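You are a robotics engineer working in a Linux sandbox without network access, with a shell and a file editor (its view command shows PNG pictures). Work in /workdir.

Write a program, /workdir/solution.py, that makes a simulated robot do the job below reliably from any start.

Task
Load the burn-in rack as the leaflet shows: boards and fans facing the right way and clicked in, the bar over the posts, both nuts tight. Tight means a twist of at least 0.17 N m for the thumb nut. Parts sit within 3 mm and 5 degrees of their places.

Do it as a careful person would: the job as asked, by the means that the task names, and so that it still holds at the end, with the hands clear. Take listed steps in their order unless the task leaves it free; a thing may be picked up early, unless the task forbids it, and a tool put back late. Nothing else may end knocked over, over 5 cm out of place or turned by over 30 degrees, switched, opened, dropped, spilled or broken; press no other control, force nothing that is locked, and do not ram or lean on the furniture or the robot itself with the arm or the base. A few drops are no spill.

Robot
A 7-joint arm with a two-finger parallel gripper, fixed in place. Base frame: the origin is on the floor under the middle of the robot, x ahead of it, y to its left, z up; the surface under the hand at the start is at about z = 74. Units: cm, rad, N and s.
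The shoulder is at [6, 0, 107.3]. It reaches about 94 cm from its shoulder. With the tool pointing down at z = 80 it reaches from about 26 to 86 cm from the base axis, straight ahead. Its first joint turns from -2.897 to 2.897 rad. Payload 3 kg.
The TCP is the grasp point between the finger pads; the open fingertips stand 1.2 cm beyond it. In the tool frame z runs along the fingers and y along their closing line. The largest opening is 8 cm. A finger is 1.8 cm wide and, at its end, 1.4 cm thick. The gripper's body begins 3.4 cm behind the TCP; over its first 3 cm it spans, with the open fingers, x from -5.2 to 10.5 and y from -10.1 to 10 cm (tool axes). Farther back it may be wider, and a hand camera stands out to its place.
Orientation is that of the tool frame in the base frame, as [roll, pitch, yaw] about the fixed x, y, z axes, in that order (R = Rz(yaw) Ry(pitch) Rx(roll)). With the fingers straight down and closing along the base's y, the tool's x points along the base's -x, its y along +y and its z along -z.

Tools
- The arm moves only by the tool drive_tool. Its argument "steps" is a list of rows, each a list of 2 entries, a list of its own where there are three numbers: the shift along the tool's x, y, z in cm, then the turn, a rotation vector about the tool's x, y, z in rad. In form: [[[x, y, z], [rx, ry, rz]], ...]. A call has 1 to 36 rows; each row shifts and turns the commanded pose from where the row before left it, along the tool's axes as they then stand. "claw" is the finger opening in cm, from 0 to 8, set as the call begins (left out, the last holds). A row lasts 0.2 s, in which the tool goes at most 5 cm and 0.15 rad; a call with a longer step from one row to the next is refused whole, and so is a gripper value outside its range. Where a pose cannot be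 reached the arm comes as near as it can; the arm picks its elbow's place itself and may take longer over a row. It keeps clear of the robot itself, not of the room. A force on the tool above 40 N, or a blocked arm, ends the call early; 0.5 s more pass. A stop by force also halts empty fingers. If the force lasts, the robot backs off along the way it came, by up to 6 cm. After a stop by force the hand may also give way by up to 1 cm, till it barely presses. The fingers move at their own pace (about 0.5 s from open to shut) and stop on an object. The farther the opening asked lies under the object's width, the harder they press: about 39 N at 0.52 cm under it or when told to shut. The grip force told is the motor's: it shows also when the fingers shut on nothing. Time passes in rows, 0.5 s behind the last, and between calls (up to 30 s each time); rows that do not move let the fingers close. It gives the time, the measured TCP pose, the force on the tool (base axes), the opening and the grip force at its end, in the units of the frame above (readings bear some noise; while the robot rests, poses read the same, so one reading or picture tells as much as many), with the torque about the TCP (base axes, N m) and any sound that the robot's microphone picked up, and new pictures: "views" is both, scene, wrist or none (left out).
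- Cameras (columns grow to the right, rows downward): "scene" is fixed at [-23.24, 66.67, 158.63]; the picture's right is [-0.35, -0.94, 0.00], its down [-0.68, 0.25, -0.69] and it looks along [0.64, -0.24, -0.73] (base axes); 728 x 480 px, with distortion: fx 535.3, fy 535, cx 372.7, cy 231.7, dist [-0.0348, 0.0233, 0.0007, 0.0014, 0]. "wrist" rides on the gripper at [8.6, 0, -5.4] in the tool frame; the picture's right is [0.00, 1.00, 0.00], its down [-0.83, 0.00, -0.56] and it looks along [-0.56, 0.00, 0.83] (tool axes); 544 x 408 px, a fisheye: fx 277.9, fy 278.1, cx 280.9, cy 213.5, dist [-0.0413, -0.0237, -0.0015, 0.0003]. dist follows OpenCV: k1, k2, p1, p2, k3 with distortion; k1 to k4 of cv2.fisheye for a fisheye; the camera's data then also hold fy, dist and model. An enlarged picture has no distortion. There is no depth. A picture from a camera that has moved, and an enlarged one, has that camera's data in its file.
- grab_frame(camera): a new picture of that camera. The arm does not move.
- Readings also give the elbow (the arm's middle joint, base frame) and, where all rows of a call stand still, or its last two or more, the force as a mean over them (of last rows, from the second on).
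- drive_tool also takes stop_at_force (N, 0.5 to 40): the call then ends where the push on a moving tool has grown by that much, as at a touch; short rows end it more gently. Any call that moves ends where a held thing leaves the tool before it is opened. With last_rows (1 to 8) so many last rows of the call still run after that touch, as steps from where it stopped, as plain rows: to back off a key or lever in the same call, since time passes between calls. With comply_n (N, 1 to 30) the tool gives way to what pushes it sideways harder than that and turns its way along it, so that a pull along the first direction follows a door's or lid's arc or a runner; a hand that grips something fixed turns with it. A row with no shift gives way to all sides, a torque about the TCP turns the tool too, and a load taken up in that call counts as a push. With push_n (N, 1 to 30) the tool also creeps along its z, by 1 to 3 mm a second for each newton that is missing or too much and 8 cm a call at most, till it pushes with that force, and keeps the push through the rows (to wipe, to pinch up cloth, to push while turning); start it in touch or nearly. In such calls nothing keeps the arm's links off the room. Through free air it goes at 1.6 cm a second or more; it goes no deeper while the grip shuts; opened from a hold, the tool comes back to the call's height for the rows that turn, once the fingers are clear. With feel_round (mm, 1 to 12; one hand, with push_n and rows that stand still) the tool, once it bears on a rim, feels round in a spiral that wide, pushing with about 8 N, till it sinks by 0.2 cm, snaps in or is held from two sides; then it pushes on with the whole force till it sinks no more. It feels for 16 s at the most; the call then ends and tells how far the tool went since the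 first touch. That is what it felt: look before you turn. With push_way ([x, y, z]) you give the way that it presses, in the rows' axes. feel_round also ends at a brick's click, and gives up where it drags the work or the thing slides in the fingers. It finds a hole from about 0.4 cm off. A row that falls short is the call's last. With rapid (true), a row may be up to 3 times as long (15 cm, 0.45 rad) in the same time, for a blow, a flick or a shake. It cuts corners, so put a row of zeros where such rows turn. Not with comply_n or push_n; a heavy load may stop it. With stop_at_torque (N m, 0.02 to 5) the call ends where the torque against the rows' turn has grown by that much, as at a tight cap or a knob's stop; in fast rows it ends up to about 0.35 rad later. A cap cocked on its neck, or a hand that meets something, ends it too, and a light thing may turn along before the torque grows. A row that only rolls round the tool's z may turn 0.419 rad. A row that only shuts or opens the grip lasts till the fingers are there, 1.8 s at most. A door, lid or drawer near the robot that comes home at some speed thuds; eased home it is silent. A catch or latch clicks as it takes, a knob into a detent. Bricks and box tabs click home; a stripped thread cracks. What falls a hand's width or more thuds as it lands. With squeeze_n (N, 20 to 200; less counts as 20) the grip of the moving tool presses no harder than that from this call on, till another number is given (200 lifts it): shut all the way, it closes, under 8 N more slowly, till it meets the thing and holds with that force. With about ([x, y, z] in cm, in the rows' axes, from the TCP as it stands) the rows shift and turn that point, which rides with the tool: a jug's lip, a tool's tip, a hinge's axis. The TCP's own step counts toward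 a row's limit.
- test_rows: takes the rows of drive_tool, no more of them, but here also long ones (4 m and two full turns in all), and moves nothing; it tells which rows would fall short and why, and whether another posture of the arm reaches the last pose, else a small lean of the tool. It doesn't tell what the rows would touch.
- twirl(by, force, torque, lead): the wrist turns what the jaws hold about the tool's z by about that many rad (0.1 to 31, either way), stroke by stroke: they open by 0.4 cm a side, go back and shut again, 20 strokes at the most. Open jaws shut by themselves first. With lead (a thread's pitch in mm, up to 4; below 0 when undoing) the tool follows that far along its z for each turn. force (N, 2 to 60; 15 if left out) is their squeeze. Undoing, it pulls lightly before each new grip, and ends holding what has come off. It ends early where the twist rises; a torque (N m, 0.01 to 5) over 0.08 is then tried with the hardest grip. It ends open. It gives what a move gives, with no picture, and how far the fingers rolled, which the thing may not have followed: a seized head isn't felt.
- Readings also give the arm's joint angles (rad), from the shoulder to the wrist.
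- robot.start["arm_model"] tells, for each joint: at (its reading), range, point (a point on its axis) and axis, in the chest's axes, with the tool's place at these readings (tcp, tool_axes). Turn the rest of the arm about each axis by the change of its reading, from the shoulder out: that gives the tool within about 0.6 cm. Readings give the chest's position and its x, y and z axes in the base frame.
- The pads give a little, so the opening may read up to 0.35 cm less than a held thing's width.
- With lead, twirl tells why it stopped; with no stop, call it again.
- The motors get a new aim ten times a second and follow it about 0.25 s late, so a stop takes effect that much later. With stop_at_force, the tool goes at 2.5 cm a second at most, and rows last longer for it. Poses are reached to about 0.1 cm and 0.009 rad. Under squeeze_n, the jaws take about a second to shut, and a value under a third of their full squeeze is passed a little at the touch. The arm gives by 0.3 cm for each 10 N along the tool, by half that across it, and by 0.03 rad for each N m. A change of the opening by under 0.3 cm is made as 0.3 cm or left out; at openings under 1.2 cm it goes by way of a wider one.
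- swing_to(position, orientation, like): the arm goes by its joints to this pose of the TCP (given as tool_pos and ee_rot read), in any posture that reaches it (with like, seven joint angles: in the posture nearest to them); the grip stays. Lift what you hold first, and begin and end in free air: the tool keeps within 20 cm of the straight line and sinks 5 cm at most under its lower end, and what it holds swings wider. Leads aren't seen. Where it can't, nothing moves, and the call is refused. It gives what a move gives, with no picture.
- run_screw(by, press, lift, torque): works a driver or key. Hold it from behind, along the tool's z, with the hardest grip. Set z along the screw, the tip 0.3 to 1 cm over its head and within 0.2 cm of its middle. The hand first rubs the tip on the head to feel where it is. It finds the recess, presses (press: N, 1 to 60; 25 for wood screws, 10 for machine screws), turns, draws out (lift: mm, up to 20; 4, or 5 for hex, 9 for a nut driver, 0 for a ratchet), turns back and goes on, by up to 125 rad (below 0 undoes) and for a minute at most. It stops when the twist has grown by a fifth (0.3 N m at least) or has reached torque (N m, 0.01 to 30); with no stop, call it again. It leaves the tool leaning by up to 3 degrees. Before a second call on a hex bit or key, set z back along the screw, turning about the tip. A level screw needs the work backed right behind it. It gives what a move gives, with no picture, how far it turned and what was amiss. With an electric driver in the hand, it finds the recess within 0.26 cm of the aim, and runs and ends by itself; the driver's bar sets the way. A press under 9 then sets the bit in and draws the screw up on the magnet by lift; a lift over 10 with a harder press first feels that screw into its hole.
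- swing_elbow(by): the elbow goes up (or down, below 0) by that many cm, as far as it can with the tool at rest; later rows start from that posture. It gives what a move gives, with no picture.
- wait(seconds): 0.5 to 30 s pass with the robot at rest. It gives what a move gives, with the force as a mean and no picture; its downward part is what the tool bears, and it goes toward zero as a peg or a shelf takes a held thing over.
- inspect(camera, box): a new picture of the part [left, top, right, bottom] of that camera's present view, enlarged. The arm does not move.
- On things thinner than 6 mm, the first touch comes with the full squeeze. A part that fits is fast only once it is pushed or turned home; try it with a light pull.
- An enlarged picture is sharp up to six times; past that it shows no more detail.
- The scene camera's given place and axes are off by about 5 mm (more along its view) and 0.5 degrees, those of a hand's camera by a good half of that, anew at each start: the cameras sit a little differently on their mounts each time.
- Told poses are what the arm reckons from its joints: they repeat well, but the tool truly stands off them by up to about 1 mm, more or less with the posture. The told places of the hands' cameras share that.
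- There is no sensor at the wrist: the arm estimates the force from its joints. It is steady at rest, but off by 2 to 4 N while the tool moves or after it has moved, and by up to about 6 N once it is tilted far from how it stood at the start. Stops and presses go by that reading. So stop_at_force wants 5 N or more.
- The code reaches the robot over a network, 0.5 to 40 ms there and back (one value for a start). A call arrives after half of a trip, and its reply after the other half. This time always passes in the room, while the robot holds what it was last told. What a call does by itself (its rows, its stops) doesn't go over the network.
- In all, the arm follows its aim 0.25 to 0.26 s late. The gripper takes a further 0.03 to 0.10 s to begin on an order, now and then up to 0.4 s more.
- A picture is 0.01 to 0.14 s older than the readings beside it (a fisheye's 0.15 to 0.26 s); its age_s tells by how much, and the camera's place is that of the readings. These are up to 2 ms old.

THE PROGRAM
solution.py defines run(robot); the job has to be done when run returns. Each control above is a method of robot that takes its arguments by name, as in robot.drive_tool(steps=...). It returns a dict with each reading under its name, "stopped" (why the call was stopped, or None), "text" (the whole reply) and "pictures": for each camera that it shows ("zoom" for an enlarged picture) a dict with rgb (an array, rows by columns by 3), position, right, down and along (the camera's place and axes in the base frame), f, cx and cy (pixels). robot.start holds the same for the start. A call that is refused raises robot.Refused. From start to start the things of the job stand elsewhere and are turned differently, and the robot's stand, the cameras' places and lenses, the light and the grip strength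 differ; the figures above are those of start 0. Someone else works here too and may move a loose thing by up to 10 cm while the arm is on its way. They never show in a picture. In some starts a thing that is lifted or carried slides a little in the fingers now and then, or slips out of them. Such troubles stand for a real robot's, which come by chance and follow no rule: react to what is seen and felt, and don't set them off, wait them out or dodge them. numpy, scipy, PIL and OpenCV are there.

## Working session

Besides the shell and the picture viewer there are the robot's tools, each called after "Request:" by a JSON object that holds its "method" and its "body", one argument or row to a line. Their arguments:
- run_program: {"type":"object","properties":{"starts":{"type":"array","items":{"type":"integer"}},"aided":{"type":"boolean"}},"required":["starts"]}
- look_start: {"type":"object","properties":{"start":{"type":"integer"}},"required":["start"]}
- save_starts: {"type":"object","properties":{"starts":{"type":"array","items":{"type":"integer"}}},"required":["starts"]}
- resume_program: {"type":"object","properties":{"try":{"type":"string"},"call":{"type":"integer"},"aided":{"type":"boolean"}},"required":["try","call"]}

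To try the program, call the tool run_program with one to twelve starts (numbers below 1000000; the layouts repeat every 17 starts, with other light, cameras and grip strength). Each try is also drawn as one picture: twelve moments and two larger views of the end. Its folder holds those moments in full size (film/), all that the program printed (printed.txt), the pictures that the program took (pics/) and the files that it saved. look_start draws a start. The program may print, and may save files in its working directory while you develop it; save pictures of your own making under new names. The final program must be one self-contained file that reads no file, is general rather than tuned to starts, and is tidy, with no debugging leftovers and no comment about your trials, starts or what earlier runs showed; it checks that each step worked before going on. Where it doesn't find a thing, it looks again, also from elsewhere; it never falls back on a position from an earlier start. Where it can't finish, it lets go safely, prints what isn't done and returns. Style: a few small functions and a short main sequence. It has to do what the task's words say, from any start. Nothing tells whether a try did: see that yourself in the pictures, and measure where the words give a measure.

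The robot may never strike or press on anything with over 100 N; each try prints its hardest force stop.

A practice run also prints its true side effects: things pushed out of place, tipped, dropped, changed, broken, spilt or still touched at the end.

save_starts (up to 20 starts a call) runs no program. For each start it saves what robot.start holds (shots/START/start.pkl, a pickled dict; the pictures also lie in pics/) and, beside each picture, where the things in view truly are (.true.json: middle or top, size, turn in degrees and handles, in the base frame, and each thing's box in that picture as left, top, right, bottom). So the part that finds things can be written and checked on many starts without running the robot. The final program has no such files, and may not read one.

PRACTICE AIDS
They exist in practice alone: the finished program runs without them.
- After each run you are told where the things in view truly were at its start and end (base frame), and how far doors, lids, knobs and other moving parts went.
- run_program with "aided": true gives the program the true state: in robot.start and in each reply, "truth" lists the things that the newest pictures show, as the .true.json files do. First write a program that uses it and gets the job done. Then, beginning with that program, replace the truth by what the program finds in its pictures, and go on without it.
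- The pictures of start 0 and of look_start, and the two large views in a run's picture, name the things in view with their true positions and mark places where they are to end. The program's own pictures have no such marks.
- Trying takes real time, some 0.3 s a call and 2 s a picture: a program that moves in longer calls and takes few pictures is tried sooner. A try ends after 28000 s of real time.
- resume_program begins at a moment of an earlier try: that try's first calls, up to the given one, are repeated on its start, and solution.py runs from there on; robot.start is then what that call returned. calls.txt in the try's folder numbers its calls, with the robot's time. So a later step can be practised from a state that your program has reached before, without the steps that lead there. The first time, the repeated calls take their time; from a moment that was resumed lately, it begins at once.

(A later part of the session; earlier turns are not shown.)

```bash
cd /workdir && cat src/e_world.py src/f_cell.py
```

```text
# ------------------------------------------------------------------ what is on the bench

UP, OVER = np.eye(4), rot("x", 180)
SPINS = [rot("z", yaw) for yaw in range(0, 360, 30)]
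ON_FACE, ON_SIDE = [rot("x", 90), rot("x", -90)], [rot("y", 90), rot("y", -90)]
RESTS = {"guide": [UP, OVER] + ON_FACE, "board": [UP, rot("y", -90), rot("y", 86)], "fan": [UP] + ON_FACE + ON_SIDE,
         "bar": [UP, rot("x", 92.5), rot("x", -92.5)], "sleeve": [UP, ON_FACE[0]], "nut": [UP, rot("x", 46), ON_FACE[0], OVER]}
# What gives a thing away: patches of a material, with their size and height.
MARKS = {"rack": [(BLUE, 6, 1.4)], "holder": [(SLATE, 5, 0.8)], "full magazine": [(GREEN, 4, 6)],
         "magazine": [(SLATE, 4, 0.8)],
         "guide": [(RED, 3, 2.5)], "board": [(OLIVE, 2, 1), (GREEN, 2, 1), (GREEN, 2, 6)], "fan": [(YELLOW, 0.8, 7.2), (BLACK, 2, 2)],
         "sleeve": [(WHITE, 0.8, 6), (WHITE, 0.8, 1)], "bar": [(BLACK, 1.2, 5), (BLACK, 1.2, 1)],
         "nut": [(BRASS, 1, 1.6)]}
FLOORS = {"rack": PLATE, "holder": 0.8, "magazine": 0.8}
ROUND = ("sleeve", "nut")
SURE = 0.42


def stood(thing, known):
    """The thing, raised or lowered onto the bench or the plate under it."""
    floor = 0.0
    for other in known if thing.kind in RESTS else []:
        local = apply(inv(other.T), thing.middle)
        if other.kind in FLOORS and ((local > other.shape.low) & (local < other.shape.high))[:2].all():
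            floor = FLOORS[other.kind]
    return thing.at(shift(z=BENCH_Z + floor - thing.low[2]) @ thing.T)


def levelled(thing):
    """The pose of a thing; for a round one that leans, the like pose in which its y is level."""
    leans = thing.kind in ROUND and abs(thing.T[2, 2]) < 0.995
    return thing.T @ rot("z", heading(thing.T[2, :2])) if leans else thing.T


def attitudes(kind, rest):
    """A thing of this kind in this rest, turned every way, with its middle at the origin."""
    shape = SHAPES[kind]
    step = 360 if kind in ROUND and abs(rest[2, 2]) > 0.99 else 10 if shape.radius > 8 else 20
    return [rot("z", yaw) @ rest @ pose(-shape.middle) for yaw in range(0, 360, step)]


def patches(kind, views, point, radius, known):
    """Places within the radius of the point where the views agree on unexplained marks of this kind; the best first."""
    evidences, found = [Evidence(view.small, known) for view in views], []
    steps = np.arange(-radius, radius, 0.4)
    offsets = np.dstack(np.meshgrid(steps, steps, [0.0]))
    for material, size, height in MARKS[kind] if views else []:
        places = offsets + (*point[:2], BENCH_Z + height)
        gain, seen = sum(evidence.at(places, material) for evidence in evidences).transpose(2, 0, 1)
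        gain = gain / (seen + 1.5)
        score = cv2.GaussianBlur(gain, (0, 0), 1.7 * size) - 2 * cv2.GaussianBlur(gain, (0, 0), 6 * size)
        score[norm(offsets) > radius] = 0
        for rank in range(5):
            best = np.unravel_index(score.argmax(), score.shape)
            if score[best] > 0.01:
                found.append((rank, places[best]))
            score[norm(places - places[best]) < max(2.5 * size, 0.7 * SHAPES[kind].radius)] = 0
    return [place for _, place in sorted(found, key=lambda patch: patch[0])]


def best_views(views, point, count):
    """The views that show the point largest and clear of their borders."""
    def merit(view):
        pixel = view.project(point)
        return min(0.25, min(*(pixel / view.size), *(1 - pixel / view.size))) * view.f / norm(point - view.T[:3, 3])

    return sorted((view for view in views if merit(view) > 0), key=merit, reverse=True)[:count]


def resting(kind, views, place, known):
    """Guesses at a thing near the place: for each of its rests, the pose that explains the colours best."""
    shape, looks = SHAPES[kind], {}
    for view in views[:2]:
        evidence = Evidence(view.crop(place, 1.9 * shape.radius, 80), known)
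        for rest in RESTS.get(kind, [UP]):
            places = [evidence.best_place(stood(Thing(kind, shape, pose(place) @ attitude), known))
                      for attitude in attitudes(kind, rest)]
            best = max(places, key=lambda option: option[0])[1]
            best = stood(evidence.best_place(stood(best, known))[1], known)
            looks[best] = likeness(best, views, known)
    rests = {tuple(thing.T[2, :3].round(1)): thing for thing in sorted(looks, key=looks.get)
             if looks[thing] > max(-0.15, max(looks.values()) - 0.25)}
    return [thing for first in rests.values() for thing in look_alikes(first)]


def scatter(shape, evidences, place):
    """Poses of the shape near the place, turned any way, that draw most support from the views; the best first."""
    (points, normals, materials), radius, rng = shape.skin, 3 + shape.radius / 2, np.random.default_rng(0)

    def merit(turns, middles):
        axes = turns.as_matrix().swapaxes(1, 2)
        surface = (points - shape.middle) @ axes + middles[:, None]
        sunk = (BENCH_Z - surface[..., 2].min(1)).clip(0)
        return np.mean([evidence.support(surface, normals @ axes, materials) for evidence in evidences], 0) - 0.1 * sunk

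    spots = rng.uniform((-radius, -radius, 0), (radius, radius, 13), (200, 400, 3)) + (*place[:2], BENCH_Z)
    gain, seen = sum(evidence.at(spots, np.bincount(materials).argmax()) for evidence in evidences).reshape(-1, 2).T
    odds, turns = np.float64(gain / (seen + 1)) ** 4 + 1e-12, Rotation.random(12000, rng)
    middles = rng.choice(spots.reshape(-1, 3), len(turns), p=odds / odds.sum())
    middles += turns.apply(shape.middle - rng.choice(points, len(turns)))
    merits = merit(turns, middles)
    for count, width in zip((400, 400, 250, 250, 150, 150, 100, 100), (1, 0.7, 0.5, 0.35, 0.25, 0.15, 0.1, 0.06)):
        best = np.repeat(np.argsort(-merits)[:count], 20)
        steps = rng.normal(size=(len(best), 6)) * width * (np.arange(len(best)) % 20 > 0)[:, None]
        turns = Rotation.from_rotvec(0.45 * steps[:, 3:]) * turns[best]
        middles = middles[best] + 0.25 * shape.radius * steps[:, :3]
        merits = merit(turns, middles)
        best = merits.reshape(-1, 20).argmax(1) + np.arange(0, len(best), 20)
        turns, middles, merits = turns[best], middles[best], merits[best]
    return [pose(middles[i], turns[i].as_rotvec()) @ pose(-shape.middle) for i in np.argsort(-merits)]


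def tumbled(kind, views, place, known):
    """Guesses at a thing near the place that may lie or lean any way."""
    shape, found = SHAPES[kind], []
    for T in scatter(shape, [Evidence(view.crop(place, 3 + 1.5 * shape.radius, 200), known) for view in views], place):
        if all(shape.distance(apply(inv(other.T) @ T, shape.skin[0])).max() > 0.15 * shape.radius for other in found):
            found.append(Thing(kind, shape, T))
    for thing in found[:10]:
        fit(thing, views, known, [0.5, 0.5, 0.5, 6, 6, 6])
    return found[:10]


def upheld(thing, known):
    """Whether the thing can stay as it is: its middle is amid the places where it bears, and it is sunk into nothing."""
    points = apply(thing.T, thing.shape.points)
    gaps = [(other.kind, other.shape.distance(apply(inv(other.T), points))) for other in known if thing.gap(other) < 0.5]
    gaps.append(("bench", points[:, 2] - BENCH_Z))
    bearing = points[np.min([gap for kind, gap in gaps if kind != "leaflet"], 0) < 0.5] - thing.middle
    spread = (bearing @ np.array([T[:3, 0] for T in SPINS]).T).max(0, initial=-99)
    return min(gap.min() for _, gap in gaps) > -0.5 and spread.min() > -0.15 * thing.shape.radius


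def settled(thing, known):
    """The thing, tipped into the nearest of its rests."""
    ups = [thing.T[:3, :3] @ rest[2, :3] for rest in RESTS[thing.kind]]
    up, about = max(ups, key=lambda direction: direction[2]), pose(thing.middle)
    return stood(thing.at(about @ pose(turn=np.cross(up, (0, 0, 1))) @ inv(about) @ thing.T), known)


def coincide(thing, other):
    return (other.shape.distance(apply(inv(other.T) @ thing.T, thing.shape.skin[0])) < 0.3).mean() > 0.65


def rate(thing, views, known, level=False):
    """Fits the thing to the views; near 1 where both its edges and its colours show, near 0 where it isn't."""
    size = thing.shape.radius
    lean = 0.1 if level else 1 + 8 / size
    share = fit(thing, views, known, [0.2 + 0.06 * size] * 2 + [0.2, lean, lean, 4 + 8 / size])
    doubt = 0.3 * (thing.kind in RESTS and not upheld(thing, known))
    doubt += any(coincide(thing, other) for other in known if other.kind == thing.kind)
    return 0.65 * share + 0.35 * likeness(thing, views, known) - doubt


def search(kind, views, places, known, least=SURE, enough=0.62, hunches=()):
    """The thing of this kind that shows best, of the hunches or near one of the places; or None."""
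    ratings = {None: least, **{thing: rate(thing, best_views(views, thing.middle, 3), known) for thing in hunches}}
    for guess, handicap, count in ((resting, 0, 10), (tumbled, 0.08, 2 * (kind in RESTS))):
        for place in places[:count]:
            sight = best_views(views, place, 3)
            if sight and max(ratings.values()) < enough - handicap:
                ratings.update({thing: rate(thing, sight, known) - handicap for thing in guess(kind, sight, place, known)})
    trace("search", kind, [f"{ratings[t]:.2f}@{t.middle[0]:.0f},{t.middle[1]:.0f}/{tilt(t.T):.0f}" for t in sorted(ratings, key=ratings.get, reverse=True)[:6] if t])  #D
    return max(ratings, key=ratings.get)


def look_alikes(thing):
    """The thing, and the poses that its outline hardly tells from it."""
    axes = {"rack": "z", "guide": "xyz", "fan": "z", "full magazine": "z"}.get(thing.kind, "")
    turns, about = [rot(axis, 180) for axis in axes], pose(thing.shape.middle)
    if thing.kind == "fan" and abs(thing.T[2, 1]) > 0.9:
        turns, about = turns + [rot("y", angle) for angle in (90, 180, 270)], shift(z=3.74)
    return [thing] + [thing.at(thing.T @ about @ turn @ inv(about)) for turn in turns]


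def search_leaflet(views, rack):
    """The leaflet behind the rack, by its pattern of dark pictures on white, with its rating."""
    shape, eye = SHAPES["leaflet"], np.array([0, -90.0, 50])
    rays = np.mgrid[-22:22:1.8, 0:1, -8:27:1.4].reshape(3, -1).T - eye
    depth, face = shape.cast(eye, rays)
    hit = np.isfinite(depth)
    points, pattern = eye + rays[hit] * depth[hit, None], 1.0 * (shape.materials[face[hit]] == WHITE)
    pattern = (pattern - pattern.mean()) / pattern.std()
    places = np.mgrid[-24:24:1.5, 18:42:1.5, 0:1].reshape(3, -1).T
    turns = [rot("z", yaw) for yaw in range(-44, 45, 4)]
    match = np.zeros((len(turns), len(places)))
    for view in views:
        shade = cv2.GaussianBlur(tone(view.rgb)[..., 2], (0, 0), 0.8 * view.f / norm(rack.middle - view.T[:3, 3]))
        for row, turn in zip(match, turns):
            pixels = np.float32(view.project(apply(rack.T, apply(turn, points) + places[:, None])))
            seen = cv2.remap(shade, pixels[..., 0], pixels[..., 1], cv2.INTER_LINEAR, borderValue=5.0)
            row += seen @ pattern / (seen.std(1) + 0.05)
    i, j = np.unravel_index(match.argmax(), match.shape)
    leaflet = Thing("leaflet", shape, rack.T @ pose(places[j]) @ turns[i])
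    return fit(leaflet, views, [rack], [1, 1, 0.3, 0.5, 0.5, 3]), leaflet


def in_sight(eye, thing, others):
    """The share of the thing that the others do not hide from the eye."""
    rays = apply(thing.T, thing.shape.points[::len(thing.shape.points) // 40]) - eye
    depths = [other.shape.cast(apply(inv(other.T), eye), rays @ other.T[:3, :3])[0] for other in others]
    return (np.min(depths + [np.full(len(rays), 1)], 0) > 0.98).mean()


# ------------------------------------------------------------------ moving and looking among the things

STOCK = {"magazine": 1, "holder": 1, "guide": 2, "board": 6, "fan": 2, "bar": 1, "nut": 2, "sleeve": 2}
STATIONS = [[(-26, 0), (2, -5), (30, 0)], [(38, -8), (30, 16), (0, 12), (-30, 12), (-14, -12), (14, -12)]]


def raised(T, height):
    return shift(z=height) @ T


class Relief:
    """The heights of the bench and the things on it, on a grid."""
    STEP, COUNT = 0.3, 600

    def __init__(self, things, middle):
        self.corner = middle[:2] - self.STEP * self.COUNT / 2
        grid = np.mgrid[:self.COUNT, :self.COUNT, :1].reshape(3, -1).T * self.STEP + (*self.corner, BENCH_Z)
        self.heights = np.float32(grid[:, 2])
        for thing in things:
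            near = ((grid > thing.low) & (grid < thing.high))[:, :2].all(1)
            eye, points = raised(thing.T, 1000)[:3, 3], apply(thing.T, thing.shape.points)
            rays = grid[near] - eye
            depth, _ = thing.shape.cast(apply(inv(thing.T), eye), rays @ thing.T[:3, :3])
            self.heights[near] = np.maximum(self.heights[near], eye[2] + depth * rays[:, 2])
            np.maximum.at(self.heights, self.index(points), points[:, 2])

    def index(self, points):
        cells = np.int32((points[..., :2] - self.corner) / self.STEP + 0.5).clip(0, self.COUNT - 1)
        return cells[..., 0] * self.COUNT + cells[..., 1]

    def widened(self, margin):
        disc = cv2.getStructuringElement(cv2.MORPH_ELLIPSE, (2 * round(margin / self.STEP) + 1,) * 2)
        return cv2.dilate(self.heights.reshape(self.COUNT, -1), disc).ravel()


def underside(bodies):
    """The lowest point of the bodies' edges over each square cm."""
    points = np.vstack([apply(body.T, body.shape.points) for body in bodies])
    points = points[np.argsort(points[:, 2])]
    return points[np.unique(np.floor(points[:, :2]) @ (1, 1000), return_index=True)[1]]


class Cell:
    """The arm, the things known to be on the bench, and the part in the hand (in the tool frame)."""

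    def __init__(self, robot):
        self.arm, self.things, self.load, self.grasp = Arm(robot), [], None, None
        self.rack, self.leaflet, self.footprint, self.fixed, self.sightings = None, None, None, [], []
        self.seats, self.hunches, self.ghosts, self.tries, self.headroom = {}, [], [], Counter(), 27.0
        self.sure = SURE

    def besides(self, *things):
        return [thing for thing in self.things if thing not in things]

    def clearance(self, T, opening, obstacles, wrist=None, load=None):
        bodies = [Thing("hand", hand_shape(round(opening, 1)), T)]
        bodies += [Thing("wrist", WRIST, pose(wrist))] if wrist is not None else []
        bodies += [load.at(T @ load.T)] if load else []
        above = min(body.low[2] for body in bodies) - BENCH_Z - self.headroom
        return min([above] + [body.gap(thing) for body in bodies for thing in obstacles])

    def passable(self, poses, margin):
        within, wrists = self.arm.reaches(poses, 0.03)
        return within[within.argmax():].all() and all(
            self.clearance(T, self.arm.opening, self.things, wrist, self.load) > margin for T, wrist in zip(poses, wrists))

    def leeway(self, goal):
        """The clearance that can be kept where the hand sets out and arrives."""
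        ends = [self.clearance(T, self.arm.opening, self.things, load=self.load) for T in (self.arm.T, goal)]
        return min(0.6, *ends) - 0.15

    def route(self, goal):
        """The lowest clear way to the goal: up, round the robot, and down."""
        arm, start, tight = self.arm, self.arm.T, self.leeway(goal)
        watchdog()  #D
        for rise in (0, 2, 4, 6, 8, 10, 13, 16, 20, 25, 30):
            level = min(start[2, 3], goal[2, 3]) + rise
            A, B = (raised(T, max(0, level - T[2, 3])) for T in (start, goal))
            up, down = line(start, A, 1.6), line(B, goal, 1.6)
            if self.passable([A] + arm.arc(A, B, 2.2), 1.2) and self.passable(up + down, tight):
                return up + [A] + arm.arc(A, B, 4) + [B] + down
        return None

    def travel(self, goal):
        way = self.route(goal)
        if way is None:
            raise Trouble("there is no clear way for the hand")
        self.arm.go(way)

    def overhang(self, points):
        """How far each point lies outside the part of the bench that the large things span; below 0 inside."""
        return (points[..., :2] @ self.footprint[:, :2].T + self.footprint[:, 2]).max(-1)

    def low_way(self, goal):
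        """A way for the part in the hand on which it would not fall far, nor off the bench."""
        arm, relief, rng = self.arm, Relief(self.things, self.rack.middle), np.random.default_rng(0)
        poses = np.array([arm.T] + arm.arc(arm.T, goal, 2.5, 30))
        hand, (*maps, crowd) = hand_shape(round(arm.opening, 1)), map(relief.widened, (0.6, 1.8, 3.6))
        bodies = [[self.load.at(T @ self.load.T), Thing("hand", hand, T)] for T in poses]
        bottoms, lows = [underside(pair) for pair in bodies], np.array([load.low[2] for load, _ in bodies])
        waves = np.sin(np.linspace(0, np.pi, len(poses))[:, None] * np.arange(1, 6)) / np.arange(1, 6) ** 1.3
        radii = np.r_[norm((poses[:, :3, 3] - arm.shoulder)[:, :2]), 40, 70]
        bends = np.zeros((1, 5, 3))
        for width in (12, 6, 3, 1.5, 0.7):
            bends = np.vstack([bends, rng.choice(bends, 400) + rng.normal(size=(400, 5, 3)) * (width, width, 0)])
            shifts = waves @ bends
            for k, points in enumerate(bottoms):
                index = relief.index(points + shifts[:, k, None])
                far = norm((poses[k] - poses[[0, -1]])[:, :2, 3] + shifts[:, k, None, :2]).min(1) > 4
                tight, wide = ((heights[index] - points[:, 2]).max(1) for heights in maps)
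                shifts[:, k, 2] = np.maximum(np.where(far, wide, tight) + 1.3, BENCH_Z + 2 - lows[k])
            tops = cv2.erode(cv2.dilate(poses[:, 2, 3] + shifts[..., 2], np.ones((1, 7))), np.ones((1, 5)))
            shifts[..., 2] = tops - poses[:, 2, 3]
            shifts = np.pad(shifts, ((0, 0), (1, 1), (0, 0)))
            ways = np.pad(poses[:, :3, 3], ((1, 1), (0, 0)), "edge") + shifts
            radius = norm((ways - arm.shoulder)[..., :2])
            harm = (2 + np.pad(lows, 1, "edge") + shifts[..., 2] - BENCH_Z + (self.overhang(ways) + 7).clip(0)
                    + 3 * abs(radius - radius.clip(radii.min(), radii.max()))
                    + (crowd[relief.index(ways)] - BENCH_Z) * 7 / self.load.shape.radius)
            order = np.argsort((norm(np.diff(ways, axis=1)) * (harm[:, 1:] + harm[:, :-1])).sum(1))
            bends = bends[order[:12]]
        return along([arm.T] + [pose(step) @ T for step, T in zip(shifts[order[0], 1:], poses)] + [goal], 1.8)

    def carry(self, place):
        """Brings the part in the hand to this pose."""
        goal = place @ inv(self.load.T)
        way = self.low_way(goal)
        if self.passable(way, self.leeway(goal)):
            self.arm.go(way)
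        else:
            trace("no low way")  #D
            self.travel(goal)

    def mind_posture(self):
        """If the upper arm has wound itself round, unwinds it high above the bench."""
        if abs(self.arm.joints[2]) > 1.2:
            self.travel(self.arm.from_polar((self.arm.polar(self.rack.T)[0], 42, 6, 0, 0, 40)))
            self.arm.unwind()
            trace("unwound", self.arm.joints)  #D

    def vantages(self, point, distance):
        """Reachable poses from which the camera sees the point at this distance."""
        poses = []
        for yaw, pitch in product(range(0, 360, 30), (0, 15, 30)):
            T = rot("z", yaw) @ DOWN @ rot("y", pitch)
            camera = T @ self.arm.mount @ rot("x", 6)
            poses.append(pose(point - camera[:3, 3] - distance * camera[:3, 2]) @ T)
        return [T for T, within in zip(poses, self.arm.reaches(poses)[0]) if within]

    def tour(self, thing, distance, count):
        """Brings the camera to count places, well apart, with a good sight of the thing; stops at each."""
        arm, point, used = self.arm, thing.middle, []
        options = []
        for T in self.vantages(point, distance) + self.vantages(point, distance + 9):
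            eye = (T @ arm.mount)[:3, 3]
            if self.clearance(T, arm.opening, self.things, load=self.load) > 1.3:
                side = (eye - point) / norm(eye - point)
                merit = 2 * in_sight(eye, thing, self.besides(thing)) - norm(eye - point) / 15 + 3 * min(norm(side[:2]), 0.3)
                options.append((T, side, merit))
        for _ in range(min(len(options), count + 8)):
            if len(used) == count:
                break
            spin = arm.polar(arm.T)[5]
            options.sort(key=lambda o: o[2] - abs(arm.polar(o[0])[5] - spin) / 500
                         + 2 * min([0.55] + [norm(o[1] - side) for side in used]))
            T, side, _ = options.pop()
            way = self.route(T)
            if way:
                arm.go(way)
                used.append(side)
                yield

    def watch(self, thing, distance, radius, count=2):
        self.mind_posture()
        return [self.arm.look(thing.middle, radius) for _ in self.tour(thing, distance, count)]

    def calibrate(self, views):
        """Finds where the rack stands and how the camera sits on the hand from all views of the rack so far."""
        arm, rack = self.arm, self.rack
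        marks = np.vstack([box(-14.6, 14.6, -4.6, 8.4, PLATE, PLATE)[:4], [(*post, POST_TOP) for post in POSTS]])
        for view in views:
            seen = rack.at(rack.T)
            share = fit(seen, [view], self.besides(rack), [1.2, 1.2, 0.3, 0.5, 0.5, 1.5])
            trace("calibrate", share, inv(rack.T) @ seen.T)  #D
            if share > 0.5:
                self.sightings.append((view.T @ inv(arm.mount_error), apply(inv(view.T) @ seen.T, marks)))
        if len(self.sightings) < 2:
            raise Trouble("the hand's camera does not see the rack")
        level = shift(*rack.T[:2, 3], BENCH_Z) @ rot("z", heading(rack.T[:3, 0]))

        def errors(x):
            found = [x / (0.35, 0.35, 0.35, 0.006, 0.006, 0.006, 5, 5, 0.03, 0.0005, 0.0005, 1)]
            for camera, seen in self.sightings:
                local = apply(inv(camera @ pose(x[:3], x[3:6])) @ level @ pose(x[6:9], x[9:]), marks)
                found.append((local * seen[:, 2:] / local[:, 2:] - seen)[:, :2].ravel() / 0.06)
            return np.concatenate(found)

        x = least_squares(errors, np.zeros(12), loss="soft_l1", f_scale=2).x
        arm.mount_error, rack.T = pose(x[:3], x[3:6]), level @ pose(x[6:9], x[9:])
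        trace("calibrated", arm.mount_error, rack.T, 0.06 * errors(x)[12:].std())  #D

    def find_rack(self):
        """Finds the rack, roughly, by the fixed camera or else by the hand's."""
        arm = self.arm
        for bearing in (None, -30, 70, 20):
            if bearing is not None:
                self.travel(arm.from_polar((bearing, 45, 8, 0, 0, 0)))
            view = arm.look_from_outside() if bearing is None else arm.look(apply(arm.T, (-15, 0, 40)), 80)
            rack = search("rack", [view], patches("rack", [view], (35, 15), 55, []), [])
            if rack:
                return rack
        raise Trouble("the rack was not found")

    def find_fixtures(self):
        """Finds the rack and the leaflet, keeping high above them."""
        arm, self.rack = self.arm, self.find_rack()
        self.things, wide, near = [self.rack], [], []
        for _ in self.tour(self.rack, 42, 4):
            wide.append(arm.look(self.rack.middle, 80))
            near.append(arm.look(self.rack.middle, 19))
        self.calibrate(near)
        share, self.leaflet = search_leaflet(wide, self.rack)
        trace("leaflet", share, inv(self.rack.T) @ self.leaflet.T)  #D
        if share < 0.35:
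            raise Trouble("the leaflet was not found")
        self.things.append(self.leaflet)
        self.fixed = list(self.things)

    def missing(self):
        return [kind for kind, count in STOCK.items() for _ in range(count - sum(t.kind == kind for t in self.things))]

    def find(self, kind, views):
        """Searches the views for a thing in reach, but not under the leaflet or where it was twice seen in error."""
        leaflet = inv(self.leaflet.T)
        places = [place for place in patches(kind, views, self.rack.middle, 52, self.things)
                  if norm((place - self.arm.shoulder)[:2]) < 92 and not (abs(apply(leaflet, place)[:2] - (0, 12)) < 20).all()
                  and sum(norm((place - ghost.middle)[:2]) < ghost.shape.radius for ghost in self.ghosts) < 2]
        hunches = [thing.at(thing.T) for thing in self.hunches if thing.kind == kind]
        thing = search(kind, views, [hunch.middle for hunch in hunches[:1]] + places, self.things, self.sure, hunches=hunches)
        if kind == "holder" and thing and thing.T[:3, 1] @ self.rack.T[:3, 1] < 0:
            thing.T = thing.T @ rot("z", 180)
        return thing

    def take_stock(self, views, doubted):
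        """Forgets the doubted things that the views show to be gone, and searches them for all that is missing."""
        for thing in doubted:
            seen, sight = thing.at(thing.T), best_views(views, thing.middle, 3)
            if thing in self.things and len(sight) > 1:
                rating = rate(seen, sight, self.besides(thing))
                if rating < self.sure - 0.09:
                    trace("gone", thing, rating)  #D
                    self.things.remove(thing)
                elif rating > 0.55 and norm(seen.middle - thing.middle) > 0.3:
                    trace("shifted", thing, seen, rating)  #D
                    thing.T = seen.T
        if self.missing().count("board") == 6:
            full = self.find("full magazine", views)
            if full:
                self.things.append(Thing("magazine", SHAPES["magazine"], full.T))
                self.things += [Thing("board", SHAPES["board"], full.T @ slot) for slot in MAGAZINE_SLOTS[::-1]]
        for kind in self.missing():
            self.things += filter(None, [self.find(kind, views)])

    def survey(self, near=None):
        """Finds the loose things from above, first near a place; while some are missing, looks from elsewhere."""
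        self.headroom, views, doubted = 13.0, [], self.besides(*self.fixed)
        rounds = [[(apply(self.rack.T, (x, y, 1)), 40, 27, 2) for x, y in stations] for stations in STATIONS]
        for stations in ([[((*near[:2], BENCH_Z + 2), 30, 17, 3)]] if near is not None else []) + rounds:
            for point, distance, radius, count in stations:
                views += self.watch(Thing("place", WRIST, pose(point)), distance, radius, count)
            self.take_stock(views, doubted)
            if not self.missing() or not views:
                break
        self.headroom = 0.0
        if not views:
            raise Trouble("the hand cannot get a sight of the bench")
        if self.footprint is None:
            large = [thing.corners[:, :2] for thing in self.things if thing.shape.radius > 8]
            self.footprint = ConvexHull(np.vstack(large)).equations
        trace("surveyed", [t for t in self.things[2:] if t not in doubted and t not in self.fixed], "missing", self.missing())  #D
```

```bash
cd /workdir && cat src/g_grasp.py && sed -n 1,200p src/h_job.py
```

```text
# ------------------------------------------------------------------ choosing grasps

# T is the hand's pose in the part's frame. A skew is a turn of the open hand about the vertical,
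# which a lying part follows as the fingers close.
Grasp = namedtuple("Grasp", "name T back width cost pitch skew", defaults=[0])
Hold = namedtuple("Hold", "cost grasp")
# In a part's frame: the grasp point, the closing line, the way the fingers point and the width;
# then a price for last resorts, and the way out where that is not straight back.
Grip = namedtuple("Grip", "point closing way width price out", defaults=[0, None])
X, Y, Z = np.eye(3)
BOTH = (-1, 1)
GRIPS = {
    "guide": [Grip((x, 0, 3.2), Y, -Z, 1.18) for x in (0, -3, 3, -6, 6, -8.6, 8.6)]
    + [Grip((8.3 * a, 1.12 * b, 2.1), Z, -a * X - b * Y, 4.2) for a in BOTH for b in BOTH]
    + [Grip((x, 0.95 * b, 2.1), Z, -b * Y, 4.2) for x in (0, -4.5, 4.5) for b in BOTH]
    + [Grip((8.6 * a, 0, 1), Y, Z, 1.18, 25) for a in BOTH],
    "board": [Grip((x, -0.95, 8.1), Y, -Z, 3.9) for x in (0, -0.5, 0.6)]
    + [Grip((1.65, -0.95, 8.1), Y, -X - Z, 3.6), Grip((-0.5, -0.95, 8.1), Y, X - Z, 3.9),
       Grip((0.6, -2.1, 8), X, Y, 1.36, 25), Grip((0.6, 0.2, 8), X, -Y, 1.36, 25),
       Grip((1.55, -0.95, 8.05), Z, -X, 1.7, 25), Grip((0.6, 0, 4), Y, -X, 5.8, 25),
       Grip((-0.7, 0, 5.1), Y, X, 5.8, 25), Grip((-0.8, 0, 2), Y, X, 5.8, 25), Grip((-0.8, 2.15, 3), Z, X, 6, 25)],
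    "fan": [Grip((0, 0, 6.1), X, -Z, 5.98)] + [Grip((2 * a, 0, 5.7), Y, -a * X - Z, 2.48) for a in BOTH]
    + [Grip((0, 0.6 * a, 3.75 + 1.8 * b), X, -a * Y - b * Z, 5.98) for a in BOTH for b in BOTH]
    + [Grip((0, 0.8 * a, 3.37), Z, -a * Y, 6.75, 25) for a in BOTH],
    "sleeve": [Grip((0, 0, 6.3), Y, -Z, 1.4), Grip((1, 0, 6), Y, -X - Z, 1.4), Grip((0.85, 0, 4.7), Y, -X, 1.4),
               Grip((0.85, 0, 3.45), Z, -X, 6.9, 25)],
    "bar": [Grip((0, 0, 4.8), Y, -Z, 1.2), Grip((0, 0.4, 2.5), X, -Z, 6.8, 25, (0, 3.4, 1.6)),
            Grip((0, 0.95, 2.45), X, -Y - Z, 6.8, 25), Grip((0, 0.85, 2.8), Z, -Y, 5.6, 25)],
    "nut": [Grip((0, 0, 1.8), Y, -Z, 2.42), Grip((0.5, 0, 1.75), Y, -X - Z, 2.42), Grip((0.5, 0, -0.22), Y, Z - X, 2.42),
            Grip((0, 0, 0), Y, Z, 2.42), Grip((0.8, 0, 0.75), Z, -X, 1.5, 25)],
}
SYMMETRIES = {"bar": SPINS[::6], "nut": SPINS, "sleeve": SPINS + [shift(z=6.9) @ rot("y", 180) @ T for T in SPINS]}
# How a part that lies can be left on the bench; where the hand cannot turn it far enough, it tips the rest of the way.
STOPS = {**RESTS, "guide": RESTS["guide"] + ON_SIDE, "board": RESTS["board"][1:],
         "bar": RESTS["bar"] + [rot("x", 16), rot("x", -16)], "nut": [UP, rot("x", 46), rot("x", 103)]}
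PAD = np.mgrid[-0.5:0.6:0.25, 0:1, -0.4:0.9:0.2].reshape(3, -1).T


def fits(part, T, back, width):
    """Whether the open hand gets to this pose without touching the part, and both pads then bear on it."""
    pads = [apply(T, PAD + (0, side * (width / 2 - 0.2), 0)) for side in BOTH]
    return (all(part.shape.distance(pad).min() < 0 for pad in pads) and
            all(Thing("hand", hand_shape(gape(width)), T @ pose(k * back)).gap(part) > 0.15 for k in (0, 0.2, 0.4, 0.6)))


@lru_cache(None)
def grasps(kind):
    """All grasps of a part; those that a symmetric part does not tell apart share a name."""
    found = []
    for (i, grip), side in product(enumerate(GRIPS[kind]), BOTH):
        G, way, cost = pose(grip.point), grip.way / norm(grip.way), 2 * norm(grip.point[:2]) + grip.price
        G[:3, :3] = np.c_[np.cross(side * grip.closing, way), side * grip.closing, way]
        for pitch in (0, -7, 7, -15, 15, -25, 25, -35, 35, -45, 45):
            T = G @ rot("y", pitch)
            back = T[:3, :3].T @ (grip.out or -5 * T[:3, 2])
            if fits(Thing(kind, SHAPES[kind], UP), T, back, grip.width):
                found += [Grasp((i, side, pitch), S @ T, pose(back), grip.width, cost, abs(pitch) if way[2] == -1 else 90)
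                          for S in SYMMETRIES.get(kind, [UP])]
    return found


def gape(width, skew=0):
    """The opening that clears a part of this width; for the widest, the full one."""
    opening = (width + 2.4 * np.sin(np.radians(abs(skew)))) / np.cos(np.radians(skew)) + 0.9
    return 8.0 if opening > 7.5 else round(opening, 1)


def skewed(part, grasp, share=1.0):
    """The part as it lies once it has followed (this share of) the grasp's skew."""
    about = pose((part.T @ grasp.T)[:3, 3])
    return part.at(about @ rot("z", share * grasp.skew) @ inv(about) @ part.T)


def can_follow(part, grasp, others):
    """Whether the skewed hand gets round the part, and the part has room to turn."""
    hand = Thing("hand", hand_shape(gape(grasp.width, grasp.skew)), skewed(part, grasp).T @ grasp.T)
    return hand.gap(part) > 0.15 and all(skewed(part, grasp, share).gap(other) > min(0, part.gap(other)) - 0.15
                                         for other in others for share in (0.5, 1))


def holds(cell, part, others, rise=3.0, most_pitch=90, skews=(0,)):
    """The best grasp of each name by which the hand can take or leave the part where it is."""
    options = [grasp._replace(skew=skew) for skew in skews for grasp in grasps(part.kind) if grasp.pitch <= most_pitch
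               and part.T[2, :3] @ grasp.T[:3, 2] < -0.55 and abs(part.T[2, :3] @ grasp.T[:3, 1]) < 0.45]
    ends = [skewed(part, grasp).T @ grasp.T for grasp in options]
    ways = [way for T, grasp in zip(ends, options) for way in (T, T @ grasp.back, raised(T, rise))]
    within, wrists = cell.arm.reaches(ways) if ways else np.zeros((2, 0))
    found = {}
    for i in np.flatnonzero(within.reshape(-1, 3).all(1)):
        grasp, T = options[i], ends[i]
        cost = grasp.cost + tilt(T @ DOWN) + 150 * T[2, 1] ** 2 + abs(cell.arm.polar(T)[5] - 45) / 60
        cost += 250 * bool(grasp.skew) + abs(grasp.skew) + 15 * (cell.tries[grasp.name] // 2)
        if grasp.name in found and found[grasp.name].cost < cost:
            continue
        room = min(cell.clearance(ways[k], gape(grasp.width, grasp.skew), others, wrists[k]) for k in (3 * i, 3 * i + 1))
        if room > 0.12 and (not grasp.skew or can_follow(part, grasp, others)):
            hidden = 1 - in_sight((ways[3 * i + 2] @ cell.arm.mount)[:3, 3], part, others)
            room = min(room, cell.clearance(T, grasp.width, others))
            hold = Hold(cost + 25 * max(0, 1 - room) + 12 * hidden, grasp)
            found[grasp.name] = min(hold, found.get(grasp.name, hold), key=lambda option: option.cost)
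    return found


def free_spots(cell, part, count, apart):
    """Places amid the known things with most room for the part, in easy reach; the best first."""
    spots = np.mgrid[-20:100:2, -80:100:2, 0:1].reshape(3, -1).T + (0, 0, BENCH_Z + 0.5)
    spots = spots[cell.overhang(spots) < -1]
    room = np.min([other.shape.distance(apply(inv(other.T), spots + (0, 0, z)))
                   for other in cell.besides(part) for z in (0, 2)], 0)
    merit = np.minimum(room, 9) - np.maximum(abs(norm((spots - cell.arm.shoulder)[:, :2]) - 55) - 8, 0) / 2
    merit -= norm(spots - part.middle) / 20 + (cell.overhang(spots) + 5).clip(0) / 2
    for _ in range(count):
        spot = spots[merit.argmax()]
        merit[norm(spots - spot) < apart] = -99
        yield spot


def stopovers(cell, part, count):
    """Poses in which the part can be left and taken anew: on the bench, or for a board in a free slot."""
    others = cell.besides(part)
    rests = [rest for rest in STOPS[part.kind] if rest is UP or tilt(part.T) > 40]
    places = [stood(part.at(pose(spot) @ rot("z", yaw) @ rest @ pose(-part.shape.middle)), [])
              for spot in free_spots(cell, part, count, 8) for rest in rests
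              for yaw in range(0, 1 if part.kind in ROUND and rest is UP else 360, 45)]
    slots = [part.at(cell.rack.T @ shift(x, 0, SLOT_FLOOR + 0.3) @ spin)
             for x in SLOTS for spin in SPINS[::6] if part.kind == "board"]
    return ([there for there in places if all(there.gap(other) > 1.5 for other in others)]
            + [there for there in slots if all(there.gap(other) > 0.2 or other.kind in ("rack", "guide") for other in others)])


def peril(cell, part):
    """How far the part would reach beyond the known bench if it fell over."""
    return cell.overhang(part.middle + np.outer(BOTH, (part.high - part.low)[2] * part.T[:3, 1])).clip(0).max()


def plan(cell, part, seat, rise, most_pitch):
    """The next move toward the seat: a grasp (None: none fits), the pose after it (None: any), and if that is the seat."""
    others = cell.besides(part)
    here = holds(cell, part, others, skews=(0, -20, 20, -40, 40) if 60 < tilt(part.T) < 120 else (0,))
    if not here:
        return None, None, False
    last = holds(cell, part.at(seat), others, rise, most_pitch)
    moves = {name: (2 * hold.cost, hold.grasp, seat) for name, hold in last.items()}

    def cost(name):
        return moves[name][0] if name in moves else 1e6

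    for count in (3, 10):
        if any(name in moves and (count > 3 or not hold.grasp.skew) for name, hold in here.items()):
            break
        stops = [(there.T, 100 + 5 * peril(cell, there), holds(cell, there, others, 6))
                 for there in stopovers(cell, part, count)]
        for T, price, stop in stops * 4:
            onward = price + min([hold.cost + cost(name) for name, hold in stop.items()], default=1e6)
            moves.update({name: (hold.cost + onward, hold.grasp, T) for name, hold in stop.items()
                          if hold.cost + onward < cost(name)})
    mine = min(here.values(), key=lambda hold: hold.cost + cost(hold.grasp.name)).grasp
    if mine.name not in moves:
        return mine, None, False
    _, grasp, T = moves[mine.name]
    return mine, T @ grasp.T @ inv(mine.T), T is seat


def touches(cell, part):
    """Poses of the shut hand with its tips just over the part; first those that are low and near its middle."""
    points, normals, _ = part.shape.skin
    points, found = apply(part.T, points[normals @ part.T[2, :3] > 0.8]), []
    for point in points[np.argsort(norm(points - part.middle) + 2 * points[:, 2])]:
        if len(found) < 8 and all(norm(point - other) > 0.3 * part.shape.radius for other in found):
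            found.append(point)
    poses = [raised(pose(point), 1.7 + abs(pitch) / 100) @ spin @ DOWN @ rot("y", pitch)
             for pitch in (0, 20, -20, 35) for point in found for spin in SPINS]
    return [T for T in poses if all(cell.clearance(raised(T, height), 0, cell.things) > 0.1 for height in (0, 2))]


def plan_drag(cell, part):
    """A pose of the hand that presses on the part, and the shift that draws it to a place with more room."""
    others, poses = cell.besides(part), touches(cell, part)
    least = [min(0.5, part.gap(other)) - 0.2 for other in others]
    for spot in free_spots(cell, part, 400, 2.5):
        way = (spot - part.middle) * (1, 1, 0)
        moves = [pose(k * way) for k in np.linspace(0, 1, int(norm(way)) + 2)]
        if poses and 2 < norm(way) < 26 and all(part.at(move @ part.T).gap(other) > gap
                                                for move in moves for other, gap in zip(others, least)):
            within, wrists = cell.arm.reaches([move @ T for T in poses for move in (UP, moves[-1])])
            for T, wrist, reached in zip(poses, wrists[::2], within.reshape(-1, 2).all(1)):
                if reached and all(cell.clearance(move @ T, 0, others, apply(move, wrist)) > 0.4 for move in moves[::-2]):
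                    return T, moves[-1]
    raise Trouble(f"the hand finds no way to take a {part.kind}")


# ------------------------------------------------------------------ handling the parts

def size_up(cell, part):
    """Looks at a part from close by and corrects its pose; says whether it is still there."""
    size, others = part.shape.radius, cell.besides(part)
    views = cell.watch(part, 13 + size, size + 2)
    ratings = {thing: rate(thing, views, others) for thing in look_alikes(part.at(part.T))}
    if max(ratings.values()) < 0.68:
        views += cell.watch(part, 16 + size, size + 4)
        places = [part.middle] + patches(part.kind, views, part.middle, 3, others)[:1]
        things = list(ratings) + list(filter(None, [search(part.kind, views, places, others, cell.sure, 0.68)]))
        for thing in [thing.at(thing.T) for thing in things]:
            fit(thing, views, others, [0.5, 0.5, 0.5, 10, 10, 6])
            things.append(thing)
        ratings = {thing: rate(thing, views, others) for thing in things}
    best = max(ratings, key=ratings.get)
    rest = settled(best, others)
    if part.kind != "board" and norm(rotvec(inv(rest.T) @ best.T)) < 0.15:
        ratings[rest] = rate(rest, views, others, level=True) + 0.05
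    best = max(ratings, key=ratings.get)
    trace("size_up", best, list(ratings.values()), best.middle - part.middle)  #D
    part.T = levelled(best)
    return ratings[best] > cell.sure


def fetch(cell, kind, seat):
    """Sizes up a loose part of this kind: one in the seat's way, else the last one handled, unless it has failed twice.

    With each search that it takes, fainter signs of the part are followed up.
    """
    near, due = None, Thing(kind, SHAPES[kind], seat)
    for _ in range(4):
        loose = [thing for thing in cell.besides(*cell.fixed) if thing.kind == kind]
        loose.sort(key=lambda thing: (min(thing.gap(due), thing.gap(due.at(raised(seat, 4)))) < 1, -(cell.tries[thing] // 2)))
        if loose and cell.tries[loose[-1]] < 4 and size_up(cell, loose[-1]):
            return loose[-1]
        if loose:
            cell.things.remove(loose[-1])
            cell.ghosts.append(loose[-1])
            near = loose[-1].middle
        cell.sure = max(cell.sure - 0.06, 0.24)
        cell.survey(near)
    cell.ghosts = []
    raise Trouble(f"a {kind} was not found")


def drag(cell, part):
    """Draws a part that the fingers cannot get round into the open, with their tips pressed on it."""
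    arm, (touch, move) = cell.arm, plan_drag(cell, part)
    trace("drag", touch, move[:3, 3])  #D
    arm.grip(0)
    cell.travel(raised(touch, 2))
    arm.settle(raised(touch, 0.7), 0.05)
    if lower(cell, 2.4, 5, 0.1):
        pressed = raised(arm.T, -0.2)
        arm.follow([pressed] + line(pressed, move @ pressed, 0.3), stop_at_force=18)
        part.T = pose((arm.T - touch)[:3, 3] * (1, 1, 0)) @ part.T
    arm.follow(line(arm.T, raised(arm.T, 4), 0.6))
    cell.things.remove(part)
    cell.hunches = [settled(part, cell.things)]
    arm.grip(8)
    cell.survey(part.middle)


def take(cell, part, grasp):
    """Closes the fingers on the part, after a last look at it."""
    arm, opening = cell.arm, gape(grasp.width, grasp.skew)
    arm.grip(opening)
    cell.travel(skewed(part, grasp).T @ grasp.T @ grasp.back)
    seen = part.at(part.T)
    share = fit(seen, [arm.look(part.middle, part.shape.radius + 1)], cell.besides(part), [0.2, 0.2, 0.03, 0.5, 0.5, 1])
    trace("hover", share, inv(part.T) @ seen.T)  #D
    if share > 0.45:
        part.T = seen.T
    elif in_sight((arm.T @ arm.mount)[:3, 3], part, cell.besides(part)) > 0.3:
        raise Trouble(f"the {part.kind} is no longer where it was")
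    goal, cell.grasp = skewed(part, grasp).T @ grasp.T, grasp
    arm.settle(goal @ grasp.back)
    arm.settle(goal if arm.follow(line(arm.T, goal, 0.3), stop_at_force=8) else raised(arm.T, 0.1), 0.04)
    if norm((goal - arm.T)[:3, 3]) < 0.5:
        arm.grip(0)
    if abs(arm.opening - grasp.width + 0.05) > 0.4:
        trace("opening", arm.opening, inv(goal) @ arm.T)  #D
        arm.grip(opening)
        arm.follow(line(arm.T, goal @ grasp.back, 0.5))
        raise Trouble(f"the fingers did not get round the {part.kind}")
    cell.things.remove(part)
    cell.load = part.at(pose((inv(arm.T) @ goal)[:3, 3] * (1, 0, 1)) @ inv(grasp.T))


def lift(cell):
    """Draws the part up; a board that leans in a slot is first set upright, lest it jam there."""
    arm, held = cell.arm, cell.arm.T @ cell.load.T
    if cell.load.kind == "board" and tilt(held) < 7:
        foot = pose(held[:3, 3])
        arm.follow(line(arm.T, foot @ pose(turn=np.cross(held[:3, 2], Z)) @ inv(foot) @ arm.T, 0.2))
    if not arm.follow(line(arm.T, raised(arm.T, 2), 0.3), stop_at_force=20):
        raise Trouble(f"the {let_go(cell).kind} is held fast")
    study_load(cell)


def holding(cell):
    return cell.load is not None and cell.arm.opening > cell.grasp.width - 0.7


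def study_load(cell):
    """Corrects the pose of the part in the fingers by a picture, which it returns."""
    arm, load = cell.arm, cell.load
    if not holding(cell):
        raise Trouble("a part has slipped out of the fingers")
    view = arm.look(apply(arm.T, load.middle), load.shape.radius + 2)
    if in_sight(view.T[:3, 3], load.at(arm.T @ load.T), [t for t in cell.things if t is not cell.rack]) < 0.4:
        return view
    shares = {}
    for slack, enough in ((1, 0.75), (4, 0.55), (10, 0)):
        held = load.at(arm.T @ load.T)
        spread = [0.15 * slack ** 0.8, 0.05 * slack ** 0.6, 0.15 * slack ** 0.8, 0.4 * slack ** 0.6, 1.5 * slack, slack ** 0.6]
        shares[held] = fit(held, [view], cell.things, spread, arm.T, arm.T[:3, 3]) - 0.015 * slack
        if max(shares.values()) > enough:
            break
    held = max(shares, key=shares.get)
    trace("load", list(shares.values()), inv(arm.T) @ held.T @ cell.grasp.T)  #D
    if shares[held] < 0.35:
        raise Trouble(f"the {load.kind} does not lie in the fingers as it should")
    load.T = inv(arm.T) @ held.T
    return view


def let_go(cell):
    """Opens the fingers and draws them off the part, which it returns."""
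    arm, part = cell.arm, cell.load.at(cell.arm.T @ cell.load.T)
    arm.grip(gape(cell.grasp.width))
    cell.load = None
    cell.things.append(part)
    arm.follow(line(arm.T, arm.T @ cell.grasp.back, 0.6))
    return part


def lower(cell, depth, force=7, stride=0.15):
    """Lowers the hand slowly till it bears on something; says whether it does."""
    arm = cell.arm
    return not arm.follow(line(arm.T, raised(arm.T, -depth), stride), stop_at_force=force)


def set_down(cell, place):
    """Brings the part in the hand to rest on the bench, in this pose."""
    cell.carry(raised(place, 2.5))
    study_load(cell)
    cell.arm.settle(raised(place, 0.5) @ inv(cell.load.T), 0.06)
    lower(cell, 1.2, 6, 0.1)


def aim(cell, seat, height):
    """Brings the part to this height over its seat (given in the rack's frame), by a picture of both."""
    arm = cell.arm
    view = study_load(cell)
    held, rack = cell.load.at(arm.T @ cell.load.T), cell.rack.at(cell.rack.T)
    point = apply(rack.T, seat[:3, 3])
    views = [view] if held.shape.radius > 8 else [view, arm.look(point, 14)]
    share = fit(rack, views, cell.besides(cell.rack) + [held], [0.1, 0.1, 0.05, 0.1, 0.1, 0.2], pivot=point)
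    goal = (rack.T if share > 0.4 else cell.rack.T) @ seat
    trace("aim", share, inv(cell.rack.T @ seat) @ goal, "off", inv(goal) @ held.T)  #D
    if cell.clearance(goal @ inv(cell.load.T), arm.opening, cell.things) < 0:
        raise Trouble(f"the {held.kind} has slid too far in the fingers")
    arm.settle(raised(goal, height) @ inv(cell.load.T))
    return goal


def insert(cell, seat, entry):
    """Lowers the part in the hand from the height at which it enters its seat till it is down."""
    arm = cell.arm
    cell.carry(raised(cell.rack.T @ seat, entry + 2))
    for _ in range(3):
        aim(cell, seat, entry + 0.5)
        goal = aim(cell, seat, entry + 0.3)
        lower(cell, entry + 0.8, stride=0.15 if entry > 0.6 else 0.08)
        trace("lowered", inv(goal) @ arm.T @ cell.load.T, arm.force)  #D
        for force, options in ((10, {}), (15, {}), (12, {"feel_round": 3})):
            if holding(cell) and (arm.T @ cell.load.T - goal)[2, 3] > 0.3:
                arm.push(force, **options)
                trace("eased", force, inv(goal) @ arm.T @ cell.load.T, arm.force)  #D
        if (arm.T @ cell.load.T - goal)[2, 3] < 0.3:
            study_load(cell)
        if (arm.T @ cell.load.T - goal)[2, 3] < 0.4:
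            return
        arm.follow(line(arm.T, raised(arm.T, (raised(goal, entry + 0.5) - arm.T @ cell.load.T)[2, 3]), 0.3))
    raise Trouble(f"the {cell.load.kind} does not enter its seat")


def press(cell):
    cell.arm.push(8)


def click_in(cell):
    """Presses harder and harder till a click has been heard."""
    for force in (15, 20, 25, 30, 30):
        if not cell.arm.clicks:
            cell.arm.push(force)
```

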